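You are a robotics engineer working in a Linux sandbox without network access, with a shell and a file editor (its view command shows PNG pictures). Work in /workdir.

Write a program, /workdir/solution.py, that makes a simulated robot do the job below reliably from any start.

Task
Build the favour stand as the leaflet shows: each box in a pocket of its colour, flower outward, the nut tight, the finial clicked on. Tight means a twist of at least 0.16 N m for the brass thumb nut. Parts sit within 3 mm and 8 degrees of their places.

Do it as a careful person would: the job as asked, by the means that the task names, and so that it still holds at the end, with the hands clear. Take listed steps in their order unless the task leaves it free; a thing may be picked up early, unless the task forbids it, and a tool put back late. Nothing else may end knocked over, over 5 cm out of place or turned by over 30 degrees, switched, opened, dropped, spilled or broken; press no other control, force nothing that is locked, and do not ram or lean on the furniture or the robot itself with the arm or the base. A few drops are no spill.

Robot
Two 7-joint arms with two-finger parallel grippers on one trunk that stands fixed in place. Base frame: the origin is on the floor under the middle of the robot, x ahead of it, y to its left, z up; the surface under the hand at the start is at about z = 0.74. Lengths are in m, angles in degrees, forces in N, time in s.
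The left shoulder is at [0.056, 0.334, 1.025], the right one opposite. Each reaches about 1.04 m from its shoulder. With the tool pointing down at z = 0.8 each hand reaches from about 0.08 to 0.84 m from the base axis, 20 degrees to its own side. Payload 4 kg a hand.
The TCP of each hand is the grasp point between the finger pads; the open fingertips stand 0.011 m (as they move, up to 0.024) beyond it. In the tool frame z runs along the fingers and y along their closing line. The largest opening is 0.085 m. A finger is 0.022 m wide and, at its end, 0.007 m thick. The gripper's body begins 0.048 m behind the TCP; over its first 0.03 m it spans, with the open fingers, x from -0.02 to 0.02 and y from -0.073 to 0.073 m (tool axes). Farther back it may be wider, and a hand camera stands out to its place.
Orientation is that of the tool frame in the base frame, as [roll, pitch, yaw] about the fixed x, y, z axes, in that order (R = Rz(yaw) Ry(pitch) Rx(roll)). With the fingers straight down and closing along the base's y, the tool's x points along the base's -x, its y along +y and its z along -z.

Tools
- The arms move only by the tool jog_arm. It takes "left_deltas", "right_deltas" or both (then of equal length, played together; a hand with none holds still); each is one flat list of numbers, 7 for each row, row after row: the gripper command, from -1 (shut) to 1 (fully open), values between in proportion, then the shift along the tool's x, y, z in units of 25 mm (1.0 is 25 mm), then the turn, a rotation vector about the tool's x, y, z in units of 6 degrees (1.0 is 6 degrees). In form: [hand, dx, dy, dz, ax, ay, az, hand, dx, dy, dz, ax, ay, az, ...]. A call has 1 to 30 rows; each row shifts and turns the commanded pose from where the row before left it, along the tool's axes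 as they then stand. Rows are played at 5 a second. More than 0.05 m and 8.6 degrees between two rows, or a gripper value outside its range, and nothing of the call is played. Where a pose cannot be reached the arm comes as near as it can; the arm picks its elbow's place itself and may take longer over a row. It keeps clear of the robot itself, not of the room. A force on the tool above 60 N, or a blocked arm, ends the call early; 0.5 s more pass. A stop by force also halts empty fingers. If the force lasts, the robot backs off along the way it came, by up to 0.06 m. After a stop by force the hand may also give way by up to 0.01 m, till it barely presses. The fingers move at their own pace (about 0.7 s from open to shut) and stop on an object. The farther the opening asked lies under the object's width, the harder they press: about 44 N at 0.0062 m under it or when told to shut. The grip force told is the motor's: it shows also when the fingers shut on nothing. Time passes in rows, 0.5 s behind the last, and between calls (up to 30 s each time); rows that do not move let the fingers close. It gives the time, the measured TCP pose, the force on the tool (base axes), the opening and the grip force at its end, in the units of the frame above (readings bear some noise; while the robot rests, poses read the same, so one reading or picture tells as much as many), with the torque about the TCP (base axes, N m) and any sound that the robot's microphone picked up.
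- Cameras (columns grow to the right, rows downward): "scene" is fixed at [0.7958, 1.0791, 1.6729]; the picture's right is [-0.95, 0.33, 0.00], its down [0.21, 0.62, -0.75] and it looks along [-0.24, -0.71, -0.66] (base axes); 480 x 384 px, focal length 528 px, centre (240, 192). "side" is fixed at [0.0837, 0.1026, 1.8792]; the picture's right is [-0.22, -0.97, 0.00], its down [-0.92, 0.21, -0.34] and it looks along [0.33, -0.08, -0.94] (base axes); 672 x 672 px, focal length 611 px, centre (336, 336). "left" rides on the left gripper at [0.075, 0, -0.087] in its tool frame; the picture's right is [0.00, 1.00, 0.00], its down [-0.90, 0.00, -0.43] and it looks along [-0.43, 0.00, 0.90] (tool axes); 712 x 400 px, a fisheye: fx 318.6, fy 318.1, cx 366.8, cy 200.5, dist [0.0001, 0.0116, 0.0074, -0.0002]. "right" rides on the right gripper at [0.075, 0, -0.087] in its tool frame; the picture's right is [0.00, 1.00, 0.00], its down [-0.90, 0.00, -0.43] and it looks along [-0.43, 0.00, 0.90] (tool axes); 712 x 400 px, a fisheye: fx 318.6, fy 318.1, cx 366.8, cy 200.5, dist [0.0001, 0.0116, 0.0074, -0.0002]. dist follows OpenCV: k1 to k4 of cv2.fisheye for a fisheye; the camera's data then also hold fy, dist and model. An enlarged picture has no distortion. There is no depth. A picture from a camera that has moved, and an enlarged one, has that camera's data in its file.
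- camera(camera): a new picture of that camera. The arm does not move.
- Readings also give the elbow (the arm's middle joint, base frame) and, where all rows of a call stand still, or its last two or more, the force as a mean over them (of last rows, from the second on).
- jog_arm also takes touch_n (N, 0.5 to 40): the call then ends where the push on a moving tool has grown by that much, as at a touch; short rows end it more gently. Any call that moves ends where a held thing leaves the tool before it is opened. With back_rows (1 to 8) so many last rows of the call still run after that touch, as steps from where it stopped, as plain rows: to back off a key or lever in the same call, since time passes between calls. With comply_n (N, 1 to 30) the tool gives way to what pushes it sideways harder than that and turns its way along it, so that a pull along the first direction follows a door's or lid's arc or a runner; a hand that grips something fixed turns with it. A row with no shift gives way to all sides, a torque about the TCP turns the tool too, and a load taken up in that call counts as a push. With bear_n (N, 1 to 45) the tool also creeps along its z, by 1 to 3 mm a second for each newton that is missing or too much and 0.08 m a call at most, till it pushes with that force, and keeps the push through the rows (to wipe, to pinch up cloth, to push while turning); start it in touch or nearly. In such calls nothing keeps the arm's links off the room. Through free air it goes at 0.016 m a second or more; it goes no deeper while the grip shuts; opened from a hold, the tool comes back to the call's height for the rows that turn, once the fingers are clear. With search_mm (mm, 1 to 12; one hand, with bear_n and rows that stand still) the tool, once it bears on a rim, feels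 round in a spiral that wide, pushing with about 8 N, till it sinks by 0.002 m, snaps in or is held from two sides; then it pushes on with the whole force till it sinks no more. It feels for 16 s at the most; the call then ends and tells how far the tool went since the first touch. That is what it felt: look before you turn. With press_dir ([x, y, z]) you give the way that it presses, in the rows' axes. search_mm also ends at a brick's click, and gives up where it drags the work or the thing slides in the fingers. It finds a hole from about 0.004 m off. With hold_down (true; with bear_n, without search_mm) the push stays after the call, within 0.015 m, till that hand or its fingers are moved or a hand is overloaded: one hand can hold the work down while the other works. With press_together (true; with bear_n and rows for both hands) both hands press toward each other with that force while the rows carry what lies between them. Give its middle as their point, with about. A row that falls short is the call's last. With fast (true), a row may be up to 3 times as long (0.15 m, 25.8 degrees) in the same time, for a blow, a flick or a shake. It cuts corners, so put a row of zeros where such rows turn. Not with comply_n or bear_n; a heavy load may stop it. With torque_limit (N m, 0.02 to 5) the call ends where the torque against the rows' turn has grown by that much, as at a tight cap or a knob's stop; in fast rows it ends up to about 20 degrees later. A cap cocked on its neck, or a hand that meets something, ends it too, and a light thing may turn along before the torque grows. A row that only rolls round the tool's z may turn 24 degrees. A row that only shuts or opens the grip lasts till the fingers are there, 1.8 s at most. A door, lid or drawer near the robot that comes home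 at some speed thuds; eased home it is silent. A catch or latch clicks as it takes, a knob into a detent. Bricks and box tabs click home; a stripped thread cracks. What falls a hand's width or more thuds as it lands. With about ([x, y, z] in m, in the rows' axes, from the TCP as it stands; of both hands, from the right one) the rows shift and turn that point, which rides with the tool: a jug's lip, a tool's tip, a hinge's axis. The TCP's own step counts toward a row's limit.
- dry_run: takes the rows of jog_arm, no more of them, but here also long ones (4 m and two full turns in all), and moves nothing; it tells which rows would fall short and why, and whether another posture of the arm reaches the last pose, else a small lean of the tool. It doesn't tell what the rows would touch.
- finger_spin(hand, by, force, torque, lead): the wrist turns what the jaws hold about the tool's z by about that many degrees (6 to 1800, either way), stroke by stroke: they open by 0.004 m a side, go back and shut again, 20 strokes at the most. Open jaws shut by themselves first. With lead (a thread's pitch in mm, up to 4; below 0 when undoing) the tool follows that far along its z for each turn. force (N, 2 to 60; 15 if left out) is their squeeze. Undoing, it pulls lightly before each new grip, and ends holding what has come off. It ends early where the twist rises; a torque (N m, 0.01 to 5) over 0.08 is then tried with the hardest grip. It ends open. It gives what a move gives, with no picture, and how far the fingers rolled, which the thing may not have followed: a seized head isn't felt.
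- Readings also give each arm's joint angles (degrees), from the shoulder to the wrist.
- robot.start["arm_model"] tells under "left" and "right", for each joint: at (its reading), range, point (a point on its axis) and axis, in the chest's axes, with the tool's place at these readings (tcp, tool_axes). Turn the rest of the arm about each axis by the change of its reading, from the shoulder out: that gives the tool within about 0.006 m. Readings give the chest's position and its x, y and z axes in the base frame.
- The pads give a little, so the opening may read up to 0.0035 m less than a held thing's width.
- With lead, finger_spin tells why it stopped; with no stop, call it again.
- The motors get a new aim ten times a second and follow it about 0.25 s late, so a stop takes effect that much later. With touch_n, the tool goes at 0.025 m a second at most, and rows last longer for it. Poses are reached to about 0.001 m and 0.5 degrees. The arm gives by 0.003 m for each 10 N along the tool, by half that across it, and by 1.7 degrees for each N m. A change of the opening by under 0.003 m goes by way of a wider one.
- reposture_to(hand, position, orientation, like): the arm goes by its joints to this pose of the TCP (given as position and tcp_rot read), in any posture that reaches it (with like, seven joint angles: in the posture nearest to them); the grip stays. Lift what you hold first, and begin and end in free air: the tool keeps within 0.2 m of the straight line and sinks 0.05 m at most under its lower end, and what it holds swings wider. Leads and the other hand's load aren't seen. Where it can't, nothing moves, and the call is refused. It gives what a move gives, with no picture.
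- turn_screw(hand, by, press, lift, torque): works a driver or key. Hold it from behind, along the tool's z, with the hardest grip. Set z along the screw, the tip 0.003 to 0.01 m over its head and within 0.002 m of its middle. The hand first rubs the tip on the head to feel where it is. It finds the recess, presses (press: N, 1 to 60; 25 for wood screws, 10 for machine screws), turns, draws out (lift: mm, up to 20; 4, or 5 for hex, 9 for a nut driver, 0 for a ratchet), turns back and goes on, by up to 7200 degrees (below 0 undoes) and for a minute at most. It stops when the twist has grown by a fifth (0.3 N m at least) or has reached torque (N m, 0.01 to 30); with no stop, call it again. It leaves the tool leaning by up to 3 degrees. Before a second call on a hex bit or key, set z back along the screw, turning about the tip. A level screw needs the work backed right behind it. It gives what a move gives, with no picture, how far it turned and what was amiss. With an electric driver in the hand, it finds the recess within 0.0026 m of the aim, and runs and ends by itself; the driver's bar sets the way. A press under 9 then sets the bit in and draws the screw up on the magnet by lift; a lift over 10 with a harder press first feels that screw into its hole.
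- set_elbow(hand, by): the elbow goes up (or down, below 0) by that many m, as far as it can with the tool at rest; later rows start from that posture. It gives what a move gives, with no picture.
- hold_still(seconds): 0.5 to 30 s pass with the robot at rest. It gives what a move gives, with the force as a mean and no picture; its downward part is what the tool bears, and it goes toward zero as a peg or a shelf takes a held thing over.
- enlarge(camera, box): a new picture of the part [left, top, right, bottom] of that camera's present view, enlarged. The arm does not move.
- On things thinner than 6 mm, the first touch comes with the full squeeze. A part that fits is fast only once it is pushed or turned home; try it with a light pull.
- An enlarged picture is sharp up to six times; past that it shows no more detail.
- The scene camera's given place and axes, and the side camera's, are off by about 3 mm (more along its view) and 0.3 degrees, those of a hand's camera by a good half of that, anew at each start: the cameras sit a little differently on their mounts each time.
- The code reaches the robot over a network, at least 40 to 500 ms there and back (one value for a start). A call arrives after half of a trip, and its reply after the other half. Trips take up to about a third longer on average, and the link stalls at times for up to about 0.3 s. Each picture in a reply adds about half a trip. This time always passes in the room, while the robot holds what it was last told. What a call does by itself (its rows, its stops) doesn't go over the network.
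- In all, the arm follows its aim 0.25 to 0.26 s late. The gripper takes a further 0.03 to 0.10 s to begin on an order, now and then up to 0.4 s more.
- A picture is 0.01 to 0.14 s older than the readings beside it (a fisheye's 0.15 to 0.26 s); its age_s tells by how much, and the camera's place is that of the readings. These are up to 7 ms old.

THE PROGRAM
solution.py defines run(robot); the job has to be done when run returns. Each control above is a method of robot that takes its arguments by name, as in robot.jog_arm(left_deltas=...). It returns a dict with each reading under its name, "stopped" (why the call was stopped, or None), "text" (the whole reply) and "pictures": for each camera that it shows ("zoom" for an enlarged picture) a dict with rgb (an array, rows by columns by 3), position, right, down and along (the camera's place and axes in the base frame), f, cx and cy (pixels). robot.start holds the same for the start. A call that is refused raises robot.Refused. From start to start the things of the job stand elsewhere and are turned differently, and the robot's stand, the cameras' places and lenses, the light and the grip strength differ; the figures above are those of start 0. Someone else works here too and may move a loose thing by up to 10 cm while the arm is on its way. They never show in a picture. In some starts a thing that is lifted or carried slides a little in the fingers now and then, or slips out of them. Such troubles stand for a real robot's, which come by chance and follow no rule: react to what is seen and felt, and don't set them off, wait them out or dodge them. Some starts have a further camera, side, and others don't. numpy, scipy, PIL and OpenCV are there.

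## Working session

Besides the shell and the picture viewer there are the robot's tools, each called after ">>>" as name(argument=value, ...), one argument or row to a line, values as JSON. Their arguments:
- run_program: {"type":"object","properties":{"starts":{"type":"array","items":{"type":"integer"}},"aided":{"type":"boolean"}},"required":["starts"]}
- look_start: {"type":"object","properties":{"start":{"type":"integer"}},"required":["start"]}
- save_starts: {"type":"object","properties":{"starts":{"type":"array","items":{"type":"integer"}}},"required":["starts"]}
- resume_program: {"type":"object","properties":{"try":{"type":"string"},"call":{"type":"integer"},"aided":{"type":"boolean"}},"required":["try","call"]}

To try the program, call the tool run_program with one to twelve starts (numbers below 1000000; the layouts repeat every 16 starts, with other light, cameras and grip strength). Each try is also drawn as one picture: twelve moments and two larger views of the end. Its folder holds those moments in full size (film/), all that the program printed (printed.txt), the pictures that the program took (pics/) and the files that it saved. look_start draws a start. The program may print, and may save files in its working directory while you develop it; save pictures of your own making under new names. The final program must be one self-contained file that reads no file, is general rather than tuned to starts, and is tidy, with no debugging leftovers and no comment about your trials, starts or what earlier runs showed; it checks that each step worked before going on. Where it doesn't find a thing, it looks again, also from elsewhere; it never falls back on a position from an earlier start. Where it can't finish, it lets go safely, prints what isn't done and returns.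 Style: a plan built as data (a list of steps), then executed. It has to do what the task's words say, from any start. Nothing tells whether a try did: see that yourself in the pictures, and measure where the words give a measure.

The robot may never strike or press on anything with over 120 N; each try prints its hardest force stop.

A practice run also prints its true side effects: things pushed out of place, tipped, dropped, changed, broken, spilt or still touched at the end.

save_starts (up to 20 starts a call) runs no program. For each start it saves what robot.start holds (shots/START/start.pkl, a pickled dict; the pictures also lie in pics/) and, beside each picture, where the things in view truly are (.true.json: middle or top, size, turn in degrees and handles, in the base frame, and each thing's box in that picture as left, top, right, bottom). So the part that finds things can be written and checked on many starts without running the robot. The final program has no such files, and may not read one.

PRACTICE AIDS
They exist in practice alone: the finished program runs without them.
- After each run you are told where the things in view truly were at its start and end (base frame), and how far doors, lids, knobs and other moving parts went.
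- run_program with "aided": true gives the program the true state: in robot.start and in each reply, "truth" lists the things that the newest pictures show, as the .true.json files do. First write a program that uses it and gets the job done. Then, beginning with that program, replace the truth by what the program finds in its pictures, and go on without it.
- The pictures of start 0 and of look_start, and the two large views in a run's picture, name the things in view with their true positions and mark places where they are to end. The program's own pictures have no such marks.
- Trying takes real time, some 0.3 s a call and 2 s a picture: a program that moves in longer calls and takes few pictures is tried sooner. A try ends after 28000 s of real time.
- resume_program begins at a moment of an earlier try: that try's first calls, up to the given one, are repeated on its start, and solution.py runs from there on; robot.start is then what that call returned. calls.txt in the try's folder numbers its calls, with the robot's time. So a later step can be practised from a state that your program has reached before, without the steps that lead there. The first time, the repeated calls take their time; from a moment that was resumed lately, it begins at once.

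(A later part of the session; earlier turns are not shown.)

```bash
cd /workdir; ls; ls runs; wc -l src/*; cat dev/build.sh; cat dev/hooks.py; cat tmp/x.py
```

```text
dev
pics
runs
shots
solution.py
src
start0
tmp
002_start0
003_start0
004_start0
005_start0
007_start0
008_start0
009_start0
010_start1
010_start11
010_start6
010_start9
  125 src/10_frames.py
  228 src/20_parts.py
  255 src/30_vision.py
  243 src/35_finding.py
  218 src/40_arm.py
  127 src/50_planning.py
  631 src/60_job.py
 1827 total
#!/bin/bash
# build.sh [dev [extra.py]]
cd /workdir; cat src/[0-9]*.py > solution.py
if [ "$1" = dev ]; then cat dev/hooks.py >> solution.py; [ -n "$2" ] && cat $2 >> solution.py; fi
python -c "import ast;ast.parse(open('solution.py').read())" && wc -l solution.py


# ======================= DEV HOOKS (practice only) =======================
import pickle as _pk, time as _time, traceback as _tb, sys as _sys
_LOG = open('log.txt', 'w'); _N = [0]; _JOB = [None]
np.set_printoptions(precision=4, suppress=True, linewidth=200)
def log(*a):
    t = _JOB[0].link.readings['t'] if _JOB[0] else 0
    print(f'{t:.0f}', *a, file=_LOG, flush=True)
_print = print
def print(*a, **k):
    _print(*a, **k)
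    if 'file' not in k: log('PRINT', *a)
def _r(x, n=1): return np.round(np.asarray(x, float), n).tolist()
def _state():
    j = _JOB[0]
    return dict(things=[(t.kind.name, t.pose.copy(), t.built) for t in j.things], board=j.board, room=j.room, twist=j.twist,
                arms={a.name: dict(mount=a.camera.mount, white=a.camera.white, hold=a.hold, opening=a.opening, parked=a.parked,
                                   load=j.things.index(a.load) if a.load in j.things else None) for a in j.arms})
_call = Link.call; _CALLS = [0]
def _call2(self, control, **kw):
    try: r = _call(self, control, **kw)
    except self.robot.Refused as e:
        log('REFUSED', control, e); raise
    _CALLS[0] += 1
    if control not in ('camera', 'enlarge'):
        h = kw.get('hand') or ('left' if 'left_deltas' in kw else 'right')
        if control == 'hold_still': h = next((a.name for a in _JOB[0].arms if not a.parked), h)
        ex = {k: v for k, v in kw.items() if k in ('touch_n', 'bear_n', 'search_mm', 'torque_limit')}
        more = {k: v for k, v in r.items() if not k.startswith(('left', 'right', 'chest', 'stopped in')) and k not in ('t', 'text', 'pictures', 'truth', 'arm_model', 'stopped')}
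        err = _r((np.array(r[h + '_position']) - kw['position']) * 1e3) if 'position' in kw else ''
        dq = int(abs(np.array(r[h + '_joint angles']) - kw['like']).max()) if 'like' in kw else ''
        log('   .', _CALLS[0], control[:4], h[0], len(kw.get(h + '_deltas', [])) // 7 or '', ex or '', r[h + '_position'], err, dq, [int(q) for q in r[h + '_joint angles']], 'F', r[h + '_contact_force'], 'Tz', r[h + '_ft_torque'][2], 'w', r[h + '_gripper_width'], r[h + '_gripper_force'], (r['stopped'] or '')[:90], more or '')
    self.last_reply = r
    return r
Link.call = _call2
_view = Arm.view
def _view2(self, picture):
    v = _view(self, picture); v.id = _N[0]
    tag = [f.name for f in _tb.extract_stack() if f.name in vars(Job)][-2:]
    z = dict(picture, hand=self.name, tcp=self.pose, tag='/'.join(tag), width=self.width, call=_CALLS[0],
             truth=getattr(self.link, 'last_reply', self.link.readings).get('truth'), state=_state() if _JOB[0] else None)
    _pk.dump(z, open(f'z{_N[0]:03d}.pkl', 'wb')); _N[0] += 1
    log('   pic', v.id, z['tag'])
    return v
Arm.view = _view2
_init = Job.__init__
def _init2(self, robot):
    _init(self, robot); _JOB[0] = self
Job.__init__ = _init2
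def _desc(t): return f'{t.kind.name}{_r(t.middle, 4)}t{angle(t.pose[:3, 2], [0, 0, 1]):.1f}y{np.degrees(np.arctan2(t.pose[1, 1], t.pose[0, 1])):.0f}'
_fit = fit; _QUIET = [0]
def fit(things, views, others, axes, shifts, turns, reaches=COARSE):
    r = _fit(things, views, others, axes, shifts, turns, reaches)
    if not _QUIET[0]:
        d = inv(axes) @ r.motion @ axes
        log('   fit', things[0].kind.name, len(things), [v.id for v in views], 'd', _r(d[:3, 3] * 1e3, 2), _r(rotation_between(np.eye(4), d)), 'sup', round(r.support, 2), r.count)
    return r
_fp = find_parts
def find_parts(*a):
    _QUIET[0] = 1; t0 = _time.process_time(); r = _fp(*a); _QUIET[0] = 0
    log('FOUND', len(r), f'cpu {_time.process_time() - t0:.1f}', ' '.join(_desc(t) for t in r)); return r
def _wrap(name, show=lambda self, a, r: ''):
    f = getattr(Job, name)
    def g(self, *a):
        t0 = _time.process_time(); r = f(self, *a); log(name.upper(), f'cpu {_time.process_time() - t0:.1f}', show(self, a, r)); return r
    setattr(Job, name, g)
_wrap('choose', lambda s, a, r: f'{r[0].arm.name} {_desc(r[0].thing)} grasp {[id(g) for g in r[0].thing.kind.grasps].index(id(r[0].grasp))} cost {r[0].cost:.1f} open {r[0].opening} -> {_r(r[1][:3, 3], 3)} {r[2]}')
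_wrap('pick_up', lambda s, a, r: f'{r} {_desc(a[0].thing)}')
_wrap('seat_load', lambda s, a, r: f'{r}')
_wrap('lower', lambda s, a, r: f'{r} err {_r((a[0].load.pose - a[2])[:3, 3] * 1e3, 2)}')
_wrap('align', lambda s, a, r: f'{r} err {_r((a[0].load.pose - a[1])[:3, 3] * 1e3, 2)} {_r(rotation_between(a[0].load.pose, a[1]))}')
_wrap('confirm', lambda s, a, r: f'{_desc(a[1])} misfit {misfit(a[1], a[-1])[0] * 1e3:.1f} {misfit(a[1], a[-1])[1]:.1f}')
_wrap('set_aside')
_run = run
def run(robot):
    try: _run(robot)
    except Exception:
        log('CRASH', _tb.format_exc()); _print('CRASH', _tb.format_exc()[-400:])
    if _JOB[0]: log('END', ' '.join(_desc(t) for t in _JOB[0].things))
del PLAN[1:]
```

```bash
cd /workdir; cat src/00* 2>/dev/null; cat src/10_frames.py src/20_parts.py
```

```text
"""Builds the favour stand as its leaflet shows.

The hand cameras survey the table, and models of the parts are fitted to the pictures. For each
step of PLAN a planner picks a part, an arm and a grasp that are free of collisions. The part is
looked at before it is gripped, in the hand and once it is seated; whatever turns out otherwise
than expected is looked for and done again.

Lengths are in metres and angles in degrees; a pose is a 4 x 4 matrix in the robot's base frame.
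"""
import itertools
from collections import namedtuple
from dataclasses import dataclass
from functools import lru_cache

import cv2
import numpy as np
from numpy.linalg import inv, norm
from scipy.ndimage import maximum_filter
from scipy.spatial import ConvexHull
from scipy.spatial.transform import Rotation


class Surprise(Exception):
    """Things are not as they were believed to be: look again and retry."""


class Unfinished(Exception):
    """The job cannot be carried on."""


# ---------------------------------------------------------------------------- geometry

def unit(vectors):
    return vectors / (norm(vectors, axis=-1, keepdims=True) + 1e-12)


def ramp(values, low, high):
    return np.clip((values - low) / (high - low), 0, 1)


def frame(position=(0, 0, 0), rotation=np.eye(3)):
    pose = np.eye(4)
    pose[:3, :3], pose[:3, 3] = rotation, position
    return pose


def shift(x=0.0, y=0.0, z=0.0):
    return frame((x, y, z))


def turn(axis, degrees):
    return frame(rotation=Rotation.from_euler(axis, degrees, degrees=True).as_matrix())


def twist(step):
    """The pose for a shift and a rotation vector (in radians)."""
    return frame(step[:3], Rotation.from_rotvec(step[3:6]).as_matrix())


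def apply(pose, points):
    return np.asarray(points) @ pose[:3, :3].T + pose[:3, 3]


def angle(a, b):
    return np.degrees(np.arccos(np.clip(np.dot(unit(a), unit(b)), -1, 1)))


def rotation_between(a, b):
    """The rotation vector, in degrees and in the axes of pose a, that turns it into pose b."""
    return Rotation.from_matrix(a[:3, :3].T @ b[:3, :3]).as_rotvec(degrees=True)


def circle(radius, z, count=24):
    around = np.arange(count) * 2 * np.pi / count
    return np.column_stack([radius * np.cos(around), radius * np.sin(around), np.full(count, z)])


class Solid:
    """A convex body, given by its corners."""

    def __init__(self, corners, planes=None):
        self.corners = np.asarray(corners, float)
        if planes is None:
            planes = np.unique(ConvexHull(self.corners).equations.round(6), axis=0)
        self.planes = planes
        self.centre = (self.corners.min(0) + self.corners.max(0)) / 2
        self.radius = norm(self.corners - self.centre, axis=1).max()

    def at(self, pose):
        normals = self.planes[:, :3] @ pose[:3, :3].T
        offsets = self.planes[:, 3] - normals @ pose[:3, 3]
        return Solid(apply(pose, self.corners), np.column_stack([normals, offsets]))

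    def distance(self, points):
        """At least how far the points lie outside."""
        return (points @ self.planes[:, :3].T + self.planes[:, 3]).max(-1)

    def hides(self, eye, points, margin):
        """Which of the points it hides from the eye, if it is grown by the margin."""
        rate = (points - eye) @ self.planes[:, :3].T + 1e-12
        crossing = (margin - self.planes[:, 3] - self.planes[:, :3] @ eye) / rate
        enter = np.where(rate < 0, crossing, 0).max(-1).clip(min=0)
        return enter < np.where(rate > 0, crossing, 1).min(-1).clip(max=1)

    def skin(self, spacing=0.012):
        """Points spread over the surface."""
        points = []
        for a, b, c in self.corners[ConvexHull(self.corners).simplices]:
            n = int(np.ceil(max(norm(b - a), norm(c - a), norm(c - b)) / spacing * 2))
            points += [a + (i * (b - a) + j * (c - a)) / n
                       for i in range(n + 1) for j in range(n + 1 - i)]
        points = np.array(points)
        kept = np.unique(np.round(points / spacing), axis=0, return_index=True)[1]
        return np.vstack([self.corners, points[kept]])


def block(x, y, z):
    return Solid(list(itertools.product(x, y, z)))


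def lathe(*profile, count=24):
    """A body of revolution from (radius, height) pairs."""
    return Solid(np.vstack([circle(radius, z, count) for radius, z in profile]))


# ---------------------------------------------------------------------------- the gripper

DOWN = np.diag([-1.0, 1, -1, 1])
OPEN = 0.085


def fingertip(opening):
    """How far the fingertips stand beyond the TCP."""
    return np.sqrt(0.057 ** 2 - (opening / 2 - 0.0055) ** 2) - 0.033


@lru_cache(maxsize=None)
def fingers(opening):
    half, tip = opening / 2, fingertip(opening)
    knuckle = block((-0.014, 0.014), (half, half + 0.033), (tip - 0.055, tip - 0.041))
    links = block((-0.02, 0.02), (0.01, half + 0.031), (-0.09, -0.07))
    finger = [block((-0.011, 0.011), (half, half + 0.007), (tip - 0.041, tip)),
              block((-0.0075, 0.0075), (half, half + 0.014), (tip - 0.041, tip - 0.007)),
              Solid(np.vstack([knuckle.corners, links.corners]))]
    palm = block((-0.02, 0.02), (-0.042, 0.042), (-0.095, -0.048))
    return finger + [solid.at(turn("z", 180)) for solid in finger] + [palm]


@lru_cache(maxsize=None)
def hand_skin(opening):
    housings = [block((-0.056, -0.03), (-0.016, 0.016), (-0.123, -0.08)),
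                block((0.03, 0.098), (-0.014, 0.014), (-0.125, -0.082)),
                block((0.03, 0.08), (-0.046, 0.046), (-0.175, -0.138))]
    return np.vstack([solid.skin() for solid in fingers(opening) + housings])


# The tool's pose in the part's frame, the part's width there, and how little the grasp is liked.
Grasp = namedtuple("Grasp", "pose width cost")


def grasp(point, beyond, width, pitch, side=np.eye(4), cost=0.0):
    """A grasp from above whose fingertips end that far beyond a point of the part.

    A positive pitch brings the camera over the part; side turns the whole grasp.
    """
    approach = shift(*point) @ side @ DOWN @ turn("y", pitch)
    return Grasp(approach @ shift(z=beyond - fingertip(width)), width, cost)


# ---------------------------------------------------------------------------- the parts

# Points on edges that a camera can see, with each edge's direction and its outer side.
# On the inner side the picture shows the given colour.
Edges = namedtuple("Edges", "colour points tangents outward")


def outline(colour, solid, eye, count=28):
    rays = solid.corners - eye
    axis = unit(solid.centre - eye)
    across = np.linalg.svd(axis[None])[2][1:]
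    flat = (rays @ across.T) / (rays @ axis)[:, None]
    hull = cv2.convexHull(flat.astype(np.float32) * 1000, returnPoints=False).ravel()
    hull = np.append(hull, hull[0])
    run = np.append(0, np.cumsum(norm(np.diff(flat[hull], axis=0), axis=1)))
    place = np.interp((np.arange(count) + 0.5) / count * run[-1], run, np.arange(len(run)))
    side, part = place.astype(int), place[:, None] % 1
    first, last = solid.corners[hull[side]], solid.corners[hull[side + 1]]
    points = first + part * (last - first)
    return Edges(colour, points, unit(last - first), points - solid.centre)


def rim(colour, radius, z, count=20):
    outward = circle(1, 0, count)
    return Edges(colour, circle(radius, z, count), np.cross([0, 0, 1], outward), outward)


def rectangle(colour, pose, half, eye, lip=(0, 0)):
    """The edges of a flat rectangle, or of a lip (out, up) round it where that hides them."""
    eye, sides = apply(inv(pose), eye), []
    for index, outward in enumerate(circle(1, 0, 4)):
        tangent, reach = np.cross([0, 0, 1], outward), half[index % 2]
        middle = outward * reach
        if (eye @ outward - reach) * lip[1] > eye[2] * lip[0]:
            middle = outward * (reach + lip[0]) + [0, 0, lip[1]]
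        sides += [(middle + tangent * half[1 - index % 2] * along, tangent, outward)
                  for along in (-0.6, -0.2, 0.2, 0.6)]
    points, tangents, outward = np.array(sides).transpose(1, 0, 2) @ pose[:3, :3].T
    return Edges(colour, points + pose[:3, 3], tangents, outward)


def yaws(step):
    return [turn("z", degrees) for degrees in range(0, 360, step)]


class Kind:
    """A kind of part. Its frame has the origin under its middle and z up, as it is built in."""

    turns = [np.eye(4)]  # turns about its z that leave it the same
    flips = [np.eye(4)]  # other turns that leave it the same
    rests = [np.eye(4)]  # the ways in which it can lie, the best first
    squeeze = 0.01       # how far under its width the fingers are sent
    is_round = False

    def __init__(self, name, colour, solids):
        self.name, self.colour, self.solids = name, colour, solids
        self.patches = [(colour, solid) for solid in solids]
        self.skin = np.vstack([solid.skin() for solid in solids])
        self.height = self.skin[:, 2].max()
        self.middle = np.array([0, 0, self.height / 2])
        self.radius = norm(self.skin - self.middle, axis=1).max()

    def edges(self, eye):
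        found = []
        for solid in self.solids:
            edges = outline(self.colour, solid, eye)
            free = np.ones(len(edges.points), bool)
            for other in self.solids:
                if other is not solid:
                    free &= ~other.hides(eye, 2 * edges.points - eye, 0.0005)
            found.append(Edges(edges.colour, *(array[free] for array in edges[1:])))
        return found


class Box(Kind):
    """A prism whose ridge runs along y; its flower is on the slope that faces x."""

    squeeze = 0.0033
    rests = [np.eye(4), turn("y", 110), turn("x", 90)]
    flower = shift(0.0085, 0, 0.023) @ turn("y", 70)

    def __init__(self, colour):
        corners = [(x * sign, y, z) for x, z in ((0.017, 0), (0.0003, 0.046))
                   for sign in (-1, 1) for y in (-0.023, 0.023)]
        super().__init__(f"{colour} box", colour, [Solid(corners)])
        self.grasps = [grasp((0, 0, 0.023), 0.009, 0.046, pitch, side, abs(pitch) / 10)
                       for side in yaws(180) for pitch in (0, 10, -10, 20, -20, 32, -32, 45)]
        self.grasps += [grasp((0, 0, 0.0135), 0, 0.046, pitch, side, 8)
                        for side in yaws(180) for pitch in (-70, -55, 55, 70)]


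class Tube(Kind):
    turns, is_round, squeeze = yaws(20), True, 0.0045
    rests = [np.eye(4), turn("y", 90)]

    def __init__(self, name, length):
        super().__init__(name, "wood", [lathe((0.016, 0), (0.016, length), count=32)])
        self.flips = [np.eye(4), shift(z=length) @ turn("y", 180)]
        self.grasps = [grasp((0, 0, length - 0.012), beyond, 0.032, pitch, cost=cost)
                       for pitch, beyond, cost in ((41, 0.011, 0), (62, 0.006, 4), (0, 0.011, 6))]

    def edges(self, eye):
        ends = [z for z, seen in ((0, eye[2] < -0.03), (self.height, eye[2] > self.height + 0.03))
                if seen]
        return super().edges(eye) + [rim("dark", 0.0089, z) for z in ends]


class Nut(Kind):
    turns, is_round = yaws(20), True
    flips = [np.eye(4), shift(z=0.012) @ turn("y", 180)]
    rests = [np.eye(4), turn("y", 90)]

    def __init__(self):
        super().__init__("nut", "brass", [lathe((0.0147, 0), (0.0147, 0.012))])
        self.grasps = [grasp((0, 0, 0.0025), 0, 0.0295, 0),
                       grasp((0, 0, 0.0065), 0, 0.0295, 22, cost=5)]


class Finial(Kind):
    turns, is_round = yaws(20), True
    rests = [np.eye(4), turn("y", 80), turn("y", 110), turn("y", 150)]

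    def __init__(self):
        neck = lathe((0.0088, 0), (0.0088, 0.012))
        head = lathe((0.0095, 0.011), (0.0127, 0.0155), (0.0128, 0.023), (0.008, 0.0275),
                     (0.002, 0.0305))
        super().__init__("finial", "pink", [neck, head])
        self.grasps = [grasp((0, 0, 0.019), beyond, 0.025, pitch, cost=pitch / 8)
                       for pitch, beyond in ((0, 0.009), (22, 0.007), (45, 0.004), (62, 0.003))]


class Plate(Kind):
    """A white disc with a ring of coloured pockets."""

    turns = yaws(90)

    def __init__(self, name, colours, ring, floor, solids):
        super().__init__(name, "white", solids)
        self.floor = floor
        self.pockets = [(colour, yaw @ shift(ring, 0, floor))
                        for colour, yaw in zip(colours, yaws(360 // len(colours)))]
        patch = block((-0.017, 0.017), (-0.023, 0.023), (-0.0005, 0))
        self.patches = [(colour, patch.at(pose)) for colour, pose in self.pockets]

    def edges(self, eye):
        return [rectangle(colour, pose, (0.017, 0.023), eye, lip=(0.0015, 0.0035))
                for colour, pose in self.pockets]


class Tier(Plate):
    def __init__(self):
        hub = lathe((0.015, 0), (0.015, 0.026))
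        super().__init__("upper tier", ["pink"] * 4, 0.056, 0.006,
                         [lathe((0.084, 0), (0.084, 0.006)), hub])
        self.grasps = [grasp((0, 0, 0.019), 0.003, 0.03, pitch, side, abs(pitch - 38) / 5)
                       for pitch in (38, 0) for side in yaws(15)[:6]]


BLUE, MINT, PINK = Box("blue"), Box("mint"), Box("pink")
PILLAR, COLLAR = Tube("long pillar", 0.075), Tube("short collar", 0.04)
TIER, NUT, FINIAL = Tier(), Nut(), Finial()
SHOULDER, STUD_TOP = 0.152, 0.1805  # heights on the base's rod
BASE = Plate("base", ["blue", "mint"] * 4, 0.103, 0.014,
             [lathe((0.131, 0), (0.131, 0.014)), block((-0.006, 0.006), (-0.006, 0.006), (0, STUD_TOP))])
KIT = {BASE: 1, TIER: 1, BLUE: 4, MINT: 4, PINK: 4, FINIAL: 1, NUT: 1, PILLAR: 1, COLLAR: 1}


@dataclass(eq=False)
class Thing:
    """A part as it is believed to lie."""

    kind: Kind
    pose: np.ndarray
    built: bool = False

    @property
    def middle(self):
        return apply(self.pose, self.kind.middle)

    @property
    def solids(self):
        return [solid.at(self.pose) for solid in self.kind.solids]
```

```bash
cd /workdir; cat src/30_vision.py src/35_finding.py
```

```text
# ---------------------------------------------------------------------------- pictures

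TABLE_TOP, BOARD_TOP = 0.74, 0.748
BOARD_HALF = np.array([0.158, 0.44])

# How much a pixel has each colour, from its brightness and its red and blue relative to white.
COLOURS = {
    "blue": lambda light, red, blue: ramp(blue - 0.6 * abs(red + 0.15 * blue), 0.06, 0.24),
    "mint": lambda light, red, blue: ramp(-red - abs(blue - 0.38 * red), 0.04, 0.2),
    "pink": lambda light, red, blue: ramp(red - 1.2 * abs(blue - 0.33 * red), 0.06, 0.24),
    "board": lambda light, red, blue: ramp(-blue, 0.04, 0.12),
    "wood": lambda light, red, blue: ramp(-blue, 0.2, 0.34),
    "brass": lambda light, red, blue: ramp(-blue, 0.35, 0.7),
    "dark": lambda light, red, blue: -2 * light,
}


class Camera:
    """What has been learnt about a hand camera."""

    def __init__(self):
        self.mount = np.eye(4)   # its true pose in its given pose
        self.white = np.zeros(2)


class View:
    """A picture, with the parts of the robot that stand in its way."""

    def __init__(self, picture, camera, screen):
        self.picture, self.camera, self.screen = picture, camera, screen
        u, _, v = np.linalg.svd(np.column_stack([picture[a] for a in ("right", "down", "along")]))
        self.given = frame(picture["position"], u @ v)
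        self.tone = np.log(cv2.GaussianBlur(picture["rgb"].astype(np.float32), (0, 0), 0.6) + 8)
        self.tint = cv2.GaussianBlur(self.tone[..., ::2] - self.tone[..., 1:2], (0, 0), 0.6)
        self.size = np.array(self.tone.shape[1::-1])
        self.masks = {}

    @property
    def pose(self):
        return self.given @ self.camera.mount

    @property
    def eye(self):
        return self.pose[:3, 3]

    def pixel_size(self, point):
        return norm(point - self.eye) / self.picture["f"]

    def project(self, points):
        picture, pose = self.picture, self.pose
        local = (points - pose[:3, 3]) @ pose[:3, :3]
        if picture.get("model") == "fisheye":
            radius = np.hypot(local[..., 0], local[..., 1]) + 1e-9
            off_axis = np.arctan2(radius, local[..., 2])
            bent = off_axis * np.polyval([*picture["dist"][::-1], 1], off_axis ** 2)
            scale = np.where(off_axis < 1.08, bent, 9) / radius
        else:
            scale = 1 / np.maximum(local[..., 2], 1e-4)
        focal = np.array([picture["f"], picture.get("fy", picture["f"])])
        return local[..., :2] * scale[..., None] * focal + [picture["cx"] - 0.5, picture["cy"] - 0.5]

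    def mask(self, colour):
        if colour not in self.masks:
            red, blue = np.moveaxis(self.tint - self.camera.white, -1, 0)
            self.masks[colour] = COLOURS[colour](self.tone[..., 1], red, blue).astype(np.float32)
        return self.masks[colour]

    def sees(self, points, solids=()):
        """Which points are in the picture, and neither behind the robot nor behind the solids."""
        pixels, eye = self.project(points), self.eye
        seen = np.all((pixels > 2) & (pixels < self.size - 3), axis=-1)
        middle = points.mean(0)
        ray, spread = unit(middle - eye), norm(points - middle, axis=1).max() + 0.003
        for solid in (*self.screen, *solids):
            offset = solid.centre - eye
            if offset @ offset - (offset @ ray) ** 2 < (solid.radius + spread) ** 2:
                seen &= ~solid.hides(eye, points, 0.0012)
        return seen

    def paint(self, solids, grow):
        """A picture that is 1 where the solids are, grown by so many pixels."""
        image = np.zeros(self.tone.shape[:2], np.uint8)
        for solid in solids:
            pixels = self.project(solid.corners if solid.radius < 0.04 else solid.skin(0.03))
            pixels = pixels[np.all(abs(pixels - self.size / 2) < self.size, axis=1)]
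            if len(pixels):
                cv2.fillConvexPoly(image, cv2.convexHull(pixels.round().astype(np.int32)), 1)
        return cv2.dilate(image, np.ones((2 * grow + 1,) * 2, np.uint8))

    @property
    def clear(self):
        """A picture that is 1 where the room is seen."""
        if "clear" not in self.masks:
            rows, columns = np.indices(self.tone.shape[:2])
            lit = np.hypot(columns - self.picture["cx"], rows - self.picture["cy"])
            free = (lit < 1.1 * self.picture["f"]) & (self.paint(self.screen, 2) == 0)
            self.masks["clear"] = free.astype(np.float32)
        return self.masks["clear"]


def sample(image, pixels):
    """The image at an array (rows, columns, 2) of pixel positions; 0 outside."""
    return cv2.remap(image, pixels.astype(np.float32), None, cv2.INTER_LINEAR)


def grid(xs, ys, z):
    return np.stack(np.broadcast_arrays(xs[:, None], ys[None, :], z), axis=-1)


def balance_white(views):
    """Sets a camera's white from the table, the least yellow of the large areas that it sees."""
    points = grid(np.arange(0.3, 0.9, 0.01), np.arange(-0.55, 0.55, 0.01), TABLE_TOP)
    tints = []
    for view in views:
        pixels = view.project(points)
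        tone = sample(view.tone, pixels)
        usable = (sample(view.clear, pixels) > 0.99) & (tone.min(-1) > 4.4) & (tone.max(-1) < 5.55)
        tints.append(sample(view.tint, pixels)[usable])
        view.masks.clear()
    tints = np.vstack(tints)
    whitest = tints[abs(tints[:, 1] - np.percentile(tints[:, 1], 88)) < 0.04]
    views[0].camera.white = np.median(whitest, axis=0)


# ---------------------------------------------------------------------------- fitting models

STEP = -np.arange(-4, 5) * np.exp(-np.arange(-4, 5) ** 2 / 8)
STEP /= STEP[STEP > 0].sum()

# For each point of a model's edges: the normal, how far along it the picture has that edge,
# how distinct it is there, and the size of a pixel.
Matches = namedtuple("Matches", "points normals offsets contrast pixel")


def match_edges(thing, view, solids, reach):
    """Looks for the edges of a thing within reach of where they should be."""
    eye, rotation = view.eye, thing.pose[:3, :3]
    edges = thing.kind.edges(apply(inv(thing.pose), eye))
    colours = np.concatenate([[group.colour] * len(group.points) for group in edges])
    points, tangents, outward = (np.vstack([group[i] for group in edges]) @ rotation.T
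                                 for i in (1, 2, 3))
    points += thing.pose[:3, 3]
    seen = view.sees(points, solids)
    if seen.sum() < 4:
        return None
    colours, points = colours[seen], points[seen]
    normals = unit(np.cross(tangents[seen], points - eye))
    normals *= np.sign(np.sum(normals * outward[seen], axis=1))[:, None]
    pixel = view.pixel_size(thing.middle)
    reach = max(reach, 2 * pixel)
    offsets = np.arange(-16, 17) * max(reach / 8, 0.5 * pixel)
    start = view.project(points)
    rate = (view.project(points + 1e-4 * normals) - start) / 1e-4
    pixels = start[:, None] + offsets[:, None] * rate[:, None]

    def steps(profiles):
        return np.lib.stride_tricks.sliding_window_view(profiles, len(STEP), axis=1) @ STEP

    profiles = np.zeros(pixels.shape[:2])
    for colour in set(colours):
        profiles[colours == colour] = sample(view.mask(colour), pixels[colours == colour])
    change = norm(steps(sample(view.tone, pixels)), axis=2)
    strength = np.tanh(steps(profiles).clip(min=0)) + 0.5 * change / (change + 0.3)
    offsets, rows = offsets[4:-4], np.arange(len(points))
    best = np.argmax((strength * np.exp(-0.5 * (offsets / reach) ** 2))[:, 1:-1], axis=1) + 1
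    before, peak, after = (strength[rows, best + i] for i in (-1, 0, 1))
    between = np.clip((after - before) / np.maximum(4 * peak - 2 * before - 2 * after, 1e-6), -1, 1)
    return Matches(points, normals, offsets[best] + between * (offsets[1] - offsets[0]), peak,
                   np.full(len(points), pixel))


def slopes(matches, axes):
    """How the edge points move along their normals with a small twist in the given axes."""
    normals = matches.normals @ axes[:3, :3]
    return np.hstack([normals, np.cross(apply(inv(axes), matches.points), normals)])


def weights(matches, reach):
    noise = np.hypot(0.8 * matches.pixel, 0.0002)
    misfit = matches.offsets / np.maximum(noise, reach / 2.5)
    return ramp(matches.contrast, 0.1, 0.7) / (1 + misfit ** 2) ** 2 / noise ** 2


def support(matches):
    """The share of the edge points that the pictures confirm, weighted by how well they show."""
    close = abs(matches.offsets) < np.hypot(1.2 * matches.pixel, 0.0007)
    return np.average(close * ramp(matches.contrast, 0.15, 0.45), weights=1 / matches.pixel)


def stiffness(shifts, turns):
    return 1 / np.array([*shifts, *np.radians(turns)]) ** 2


# The rigid motion that was found, how well the pictures then agree, and from how many edge points.
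Fit = namedtuple("Fit", "motion support count")
COARSE, FINE = (0.008, 0.005, 0.003, 0.002, 0.001), (0.003, 0.002, 0.001, 0.0006)


def fit(things, views, others, axes, shifts, turns, reaches=COARSE):
    """Moves things, as one body, till their edges lie on those in the pictures.

    shifts and turns tell how far off the things are expected to be, along and about the axes.
    """
    prior = np.append(stiffness(shifts, turns), 1 / 0.3 ** 2)
    step, motion, matches = np.zeros(7), np.eye(4), None
    solids = [solid for thing in others for solid in thing.solids]
    for reach in (*reaches, reaches[-1]):
        moved = [Thing(thing.kind, motion @ thing.pose) for thing in things]
        found = []
        for thing in moved:
            # A plate's own rod or hub hides some of its pockets.
            hiding = solids + (thing.solids[1:] if isinstance(thing.kind, Plate) else [])
            hiding += [solid for other in moved if other is not thing for solid in other.solids]
            found += filter(None, (match_edges(thing, view, hiding, reach) for view in views))
        if not found:
            return Fit(np.eye(4), 0.0, 0)
        matches = Matches(*map(np.concatenate, zip(*found)))
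        # The last unknown is how many pixels all edges seem to lie outside their true places.
        jacobian = np.column_stack([slopes(matches, axes), matches.pixel])
        matches = matches._replace(offsets=matches.offsets - step[6] * matches.pixel)
        for scale in (2.5, 1):
            weighted = jacobian.T * weights(matches, reach * scale)
            change = np.linalg.solve(weighted @ jacobian + np.diag(prior),
                                     weighted @ matches.offsets - prior * step)
            matches = matches._replace(offsets=matches.offsets - jacobian @ change)
            step += change
        motion = axes @ twist(step) @ inv(axes)
    return Fit(motion, support(matches), len(matches.points))


def calibrate(base, views, others):
    """Finds the base and the true mounts of the cameras together, from views all round it."""
    cameras = list({view.camera: None for view in views})
    prior = np.concatenate([stiffness([0.01, 0.01, 0.0005], [0.05, 0.05, 5])]
                           + [stiffness([0.0015] * 3, [0.15] * 3)] * len(cameras))
    solids = [solid for thing in others for solid in thing.solids]
    axes, mounts, step = base.pose, [camera.mount for camera in cameras], np.zeros(len(prior))
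    for reach in (0.005, 0.003, *FINE):
        normal, gradient = np.diag(prior), -prior * step
        for view in views:
            matches = match_edges(base, view, solids + base.solids[1:], reach)
            if matches:
                jacobian = np.zeros((len(matches.points), len(prior)))
                first = 6 + 6 * cameras.index(view.camera)
                jacobian[:, :6] = slopes(matches, axes)
                jacobian[:, first:first + 6] = -slopes(matches, view.pose)
                weighted = jacobian.T * weights(matches, reach)
                normal += weighted @ jacobian
                gradient += weighted @ matches.offsets
        step += np.linalg.solve(normal, gradient)
        base.pose = axes @ twist(step)
        for camera, mount, own in zip(cameras, mounts, step[6:].reshape(-1, 6)):
            camera.mount = mount @ twist(own)


# ---------------------------------------------------------------------------- finding things

CELL = 0.004
XS, YS = np.arange(0.12, 1.0, CELL), np.arange(-0.9, 0.8, CELL)
LEAFLET_LEAN = 0.555  # how far the leaflet leans back for its height


def evidence(view, colour, known):
    """For each pixel: how much it has the colour (-1 to 1), and whether it counts at all.

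    Pixels that known things explain, or may hide, do not count.
    """
    alike = [solid.at(thing.pose) for thing in known
             for own, solid in thing.kind.patches if own == colour]
    tall = [solid for thing in known if not isinstance(thing.kind, Plate) for solid in thing.solids]
    mask = view.mask(colour)
    counts = view.clear * (1 - view.paint(alike, 2)) * (1 - view.paint(tall, 1) * (mask < 0.5))
    return np.dstack([(2 * mask - 1) * counts, counts]).astype(np.float32)


def plan_view(views, images, z):
    """The evidence of all views together, on a level plane."""
    points = grid(XS, YS, z)
    total = sum(sample(image, view.project(points)) for view, image in zip(views, images))
    return total[..., 0] / (total[..., 1] + 0.5)


def stencil(polygons, radius):
    """Polygons drawn around the middle of a square of cells."""
    middle = int(radius / CELL) + 1
    image = np.zeros((2 * middle + 1,) * 2, np.float32)
    for corners in polygons:
        cells = np.round((corners[:, 1::-1] / CELL + middle) * 16).astype(np.int32)
        cv2.fillConvexPoly(image, cv2.convexHull(cells), 1.0, shift=4)
    return image


def best_place(responses):
    """The position and yaw at which a dict of plan views, one for each yaw, is highest."""
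    yaw = max(responses, key=lambda key: responses[key].max())
    row, column = np.unravel_index(responses[yaw].argmax(), responses[yaw].shape)
    return shift(XS[row], YS[column]) @ turn("z", yaw)


def correlate(image, kernel):
    return cv2.filter2D(image, -1, kernel, borderType=cv2.BORDER_CONSTANT)


def find_board(views):
    """The middle of the board: a pale wooden rectangle with white all round it."""
    seen = plan_view(views, [evidence(view, "board", []) for view in views], BOARD_TOP)
    inner, edge, outer = (stencil([block(*np.outer(BOARD_HALF + grow, (-1, 1)), (0, 1)).corners], 0.48)
                          for grow in (-0.025, 0, 0.025))
    return best_place({0: correlate(seen, 2 * edge - inner - outer)})[:3, 3]


def find_leaflet(views, board):
    """The pose of the leaflet's lower edge: the leaning plane on which the views' print agrees."""
    prints = []
    for view in views:
        light = view.tone[..., 1]
        detail = cv2.GaussianBlur(light, (0, 0), 1.5) - cv2.GaussianBlur(light, (0, 0), 5)
        prints.append(np.tanh(12 * detail) * cv2.erode(view.clear, np.ones((15, 15))))
    agreement = 0
    for height in np.arange(0.03, 0.2, 0.008):
        points = grid(XS + LEAFLET_LEAN * height, YS, TABLE_TOP + height)
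        seen = np.array([sample(image, view.project(points)) for view, image in zip(views, prints)])
        agreement += seen.sum(0) ** 2 - (seen ** 2).sum(0)
    agreement *= (XS > board[0] + BOARD_HALF[0])[:, None] & (abs(YS - board[1]) < 0.66)
    edge = block((-0.002, 0.002), (-0.21, 0.21), (0, 1))
    return best_place({yaw: correlate(agreement, stencil([edge.at(turn("z", yaw)).corners], 0.22))
                       for yaw in range(-40, 41, 2)})


def refit(thing, views, others, shifts, turns, reaches=COARSE):
    """A copy of the thing, fitted to the views, and how well they support it."""
    result = fit([thing], views, others, frame(thing.middle), shifts, turns, reaches)
    return Thing(thing.kind, result.motion @ thing.pose), result.support * (result.count >= 10)


def find_plate(kind, views, known, heights):
    images = {colour: [evidence(view, colour, known) for view in views] for colour, _ in kind.patches}
    found = []
    for z in heights:
        seen = {colour: plan_view(views, images[colour], z + kind.floor) + 1 for colour in images}
        responses = dict.fromkeys(range(0, 90, 5), 0)
        for yaw, colour in itertools.product(responses, seen):
            pockets = stencil([solid.at(turn("z", yaw)).corners
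                               for own, solid in kind.patches if own == colour], 0.13)
            responses[yaw] += correlate(seen[colour], pockets - cv2.blur(pockets, (9, 9)))
        guess = Thing(kind, shift(z=z) @ best_place(responses))
        tilt = 0.05 if kind is BASE else 6
        found.append(refit(guess, views, known, (0.006, 0.006, tilt / 1000 + 0.0005), (tilt, tilt, 5)))
    plate, agreed = max(found, key=lambda pair: pair[1])
    return plate if agreed > (0.3 if kind is BASE else 0.65) else None


@lru_cache(maxsize=None)
def attitudes(kind, tumbled):
    """The ways a kind may be turned, about its middle: as it rests, or any way at all."""
    leans = kind.rests
    if tumbled:
        sides = yaws(360 if kind.is_round else 45)
        leans = [turn("y", lean) @ side for lean in (30, 60, 90, 120, 150) for side in sides]
    return [yaw @ lean @ frame(-kind.middle) for lean in leans
            for yaw in yaws(360 if kind.is_round and lean[2, 2] > 0.99 else 15)]


def guesses(kinds, centre, views, images, tumbled):
    """The poses near a point at which the kinds' silhouettes cover the most of their colour."""
    span = np.arange(-0.016, 0.017, 0.002)
    places = centre + np.array(list(itertools.product(span, span, 1.5 * span)))
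    windows = []
    for view, image in zip(views, images):
        middle, pixel = view.project(centre), view.pixel_size(centre)
        half = int(0.08 / pixel)
        window = sample(image, middle + np.indices((2 * half + 1,) * 2).T - half)
        if window[half - 10:half + 11, half - 10:half + 11, 1].mean() > 0.4:
            windows.append((pixel, view, window[..., 0].copy(), view.project(places) - middle, half))
    windows = sorted(windows, key=lambda entry: entry[0])[:6]
    scored = []
    for kind in kinds:
        for attitude in attitudes(kind, tumbled):
            cover = np.zeros(len(places), np.float32)
            for pixel, view, window, moves, half in windows:
                reach = int(1.3 * kind.radius / pixel) + 1
                shape = np.zeros((2 * reach + 1,) * 2, np.float32)
                for solid in kind.solids:
                    corners = view.project(np.vstack([centre, centre + apply(attitude, solid.corners)]))
                    corners = np.round((corners[1:] - corners[0] + reach) * 16).astype(np.int32)
                    cv2.fillConvexPoly(shape, cv2.convexHull(corners), 1.0, shift=4)
                response = cv2.matchTemplate(window, shape, cv2.TM_CCORR)
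                cover += sample(response, moves[None] + half - reach)[0] * pixel
            scored.append((cover.max(), Thing(kind, frame(places[cover.argmax()]) @ attitude)))
    return [thing for cover, thing in sorted(scored, key=lambda pair: -pair[0]) if cover > 0]


def colour_share(thing, views, others):
    """How much of what is seen of a thing has its colour; None if too little is seen."""
    solids = [solid for other in others for solid in other.solids]
    shares = []
    for view in views:
        solid = thing.kind.solids[-1].at(thing.pose)
        points = solid.centre + 0.7 * outline("", solid, view.eye).outward
        points = points[view.sees(points, solids)]
        if len(points):
            shares += list(sample(view.mask(thing.kind.colour), view.project(points)[None])[0])
    return np.mean(shares) if len(shares) >= 10 else None


def face_flower(box, views, others):
    """Turns a box's pose about if the views show its flower on the other slope."""
    solids = [solid for other in others for solid in other.solids]
    score = 0
    for sign, face in ((1, box.pose @ Box.flower), (-1, box.pose @ turn("z", 180) @ Box.flower)):
        points = apply(face, np.vstack([circle(0.004, 0.002, 8), circle(0.014, 0, 8)]))
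        for view in views:
            facing = unit(view.eye - face[:3, 3]) @ face[:3, 2]
            if facing > 0.15 and view.sees(points[:8], solids).all():
                colours = norm(sample(view.tint, view.project(points)[None])[0] - view.camera.white, axis=1)
                paleness = 1 - colours[:8].mean() / np.median(colours[8:])
                score += sign * np.clip(paleness - 0.3, -0.3, 0.3) * (facing / view.pixel_size(face[:3, 3])) ** 2
    if score < 0:
        box.pose = box.pose @ turn("z", 180)
    return score >= 0


def settle(thing, agreed, views, others):
    """The thing laid flat on the table or the board, if the views agree as well with that."""
    kind, up = thing.kind, thing.pose[2, :3]
    ups = [flip[:3, :3] @ rest[2, :3] for rest in kind.rests[:1] for flip in kind.flips]
    resting = min(ups, key=lambda other: angle(up, other))
    if angle(up, resting) > 20:
        return thing, agreed
    level = Rotation.align_vectors([0, 0, 1], thing.pose[:3, :3] @ resting)[0].as_matrix()
    pose = frame(thing.middle, level @ thing.pose[:3, :3]) @ frame(-kind.middle)
    lowest = apply(pose, kind.skin)[:, 2].min()
    for top in sorted((TABLE_TOP, BOARD_TOP), key=lambda z: abs(z - lowest))[:1]:
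        if abs(top - lowest) < 0.004:
            flat = refit(Thing(kind, shift(z=top - lowest) @ pose), views, others,
                         (0.004, 0.004, 0.0002), (0.05, 0.05, 8), FINE)
            if flat[1] > agreed - 0.04:
                return flat
    return thing, agreed


def identify(kinds, centre, views, images, known):
    """The loose thing of one of the kinds that lies at a point, and how sure that is."""
    best, agreed = None, 0
    for tumbled in (False, True):
        tried = []
        for guess in guesses(kinds, centre, views, images, tumbled)[:12]:
            corners = guess.solids[0].corners
            if len(tried) < 4 and all(other.distance(corners).max() > 0.005 for other in tried):
                tried.append(guess.solids[0])
                thing, score = refit(guess, views, known, [0.006] * 3, [15] * 3)
                if score > agreed + 0.02:
                    best, agreed = thing, score
        if best is None or agreed > 0.85:
            break
    if best is None or (colour_share(best, views, known) or 0) < 0.45:
        return None, 0
    return settle(best, agreed, views, known)


def find_loose(wanted, views, known, area):
    """Looks for parts of one colour; wanted tells how many of each kind are to be found."""
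    colour, found = next(iter(wanted)).colour, []
    heights = (0.748, 0.76, 0.775, 0.79, 0.81, 0.835, 0.86)
    images = [evidence(view, colour, known) for view in views]
    votes = np.dstack([cv2.GaussianBlur(plan_view(views, images, z), (0, 0), 1.8) for z in heights])
    peaks = np.argwhere((votes == maximum_filter(votes, (9, 9, 5))) & (votes > 0))
    for row, column, level in sorted(peaks, key=lambda peak: -votes[tuple(peak)])[:14]:
        centre = np.array([XS[row], YS[column], max(heights[level], 0.76)])
        if area.distance(centre) > 0 or any(norm(centre - thing.middle) < 0.025 for thing, _ in found):
            continue
        others = known + [thing for thing, _ in found]
        thing, agreed = identify(list(wanted), centre, views, images, others)
        if agreed > 0.6 and all(norm(thing.middle - other.middle) > 0.018 for other in others):
            found.append((thing, agreed))
            images = [evidence(view, colour, others + [thing]) for view in views]
    found.sort(key=lambda pair: -pair[1])
    return [thing for kind, count in wanted.items()
            for thing in [thing for thing, _ in found if thing.kind is kind][:count]]


def find_parts(views, known, area):
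    """All loose parts of the kit that are not among the known things."""
    things = list(known)
    if not any(thing.kind is TIER for thing in things):
        things += filter(None, [find_plate(TIER, views, things, (BOARD_TOP - 0.003, 0.77, 0.8, 0.835))])
    for colour in ("brass", "blue", "mint", "pink", "wood"):
        wanted = {kind: count - sum(thing.kind is kind for thing in things)
                  for kind, count in KIT.items() if kind.colour == colour}
        wanted = {kind: count for kind, count in wanted.items() if count}
        if wanted:
            things += find_loose(wanted, views, things, area)
    for thing in things[len(known):]:
        if isinstance(thing.kind, Box):
            face_flower(thing, views, [other for other in things if other is not thing])
    return things[len(known):]
```

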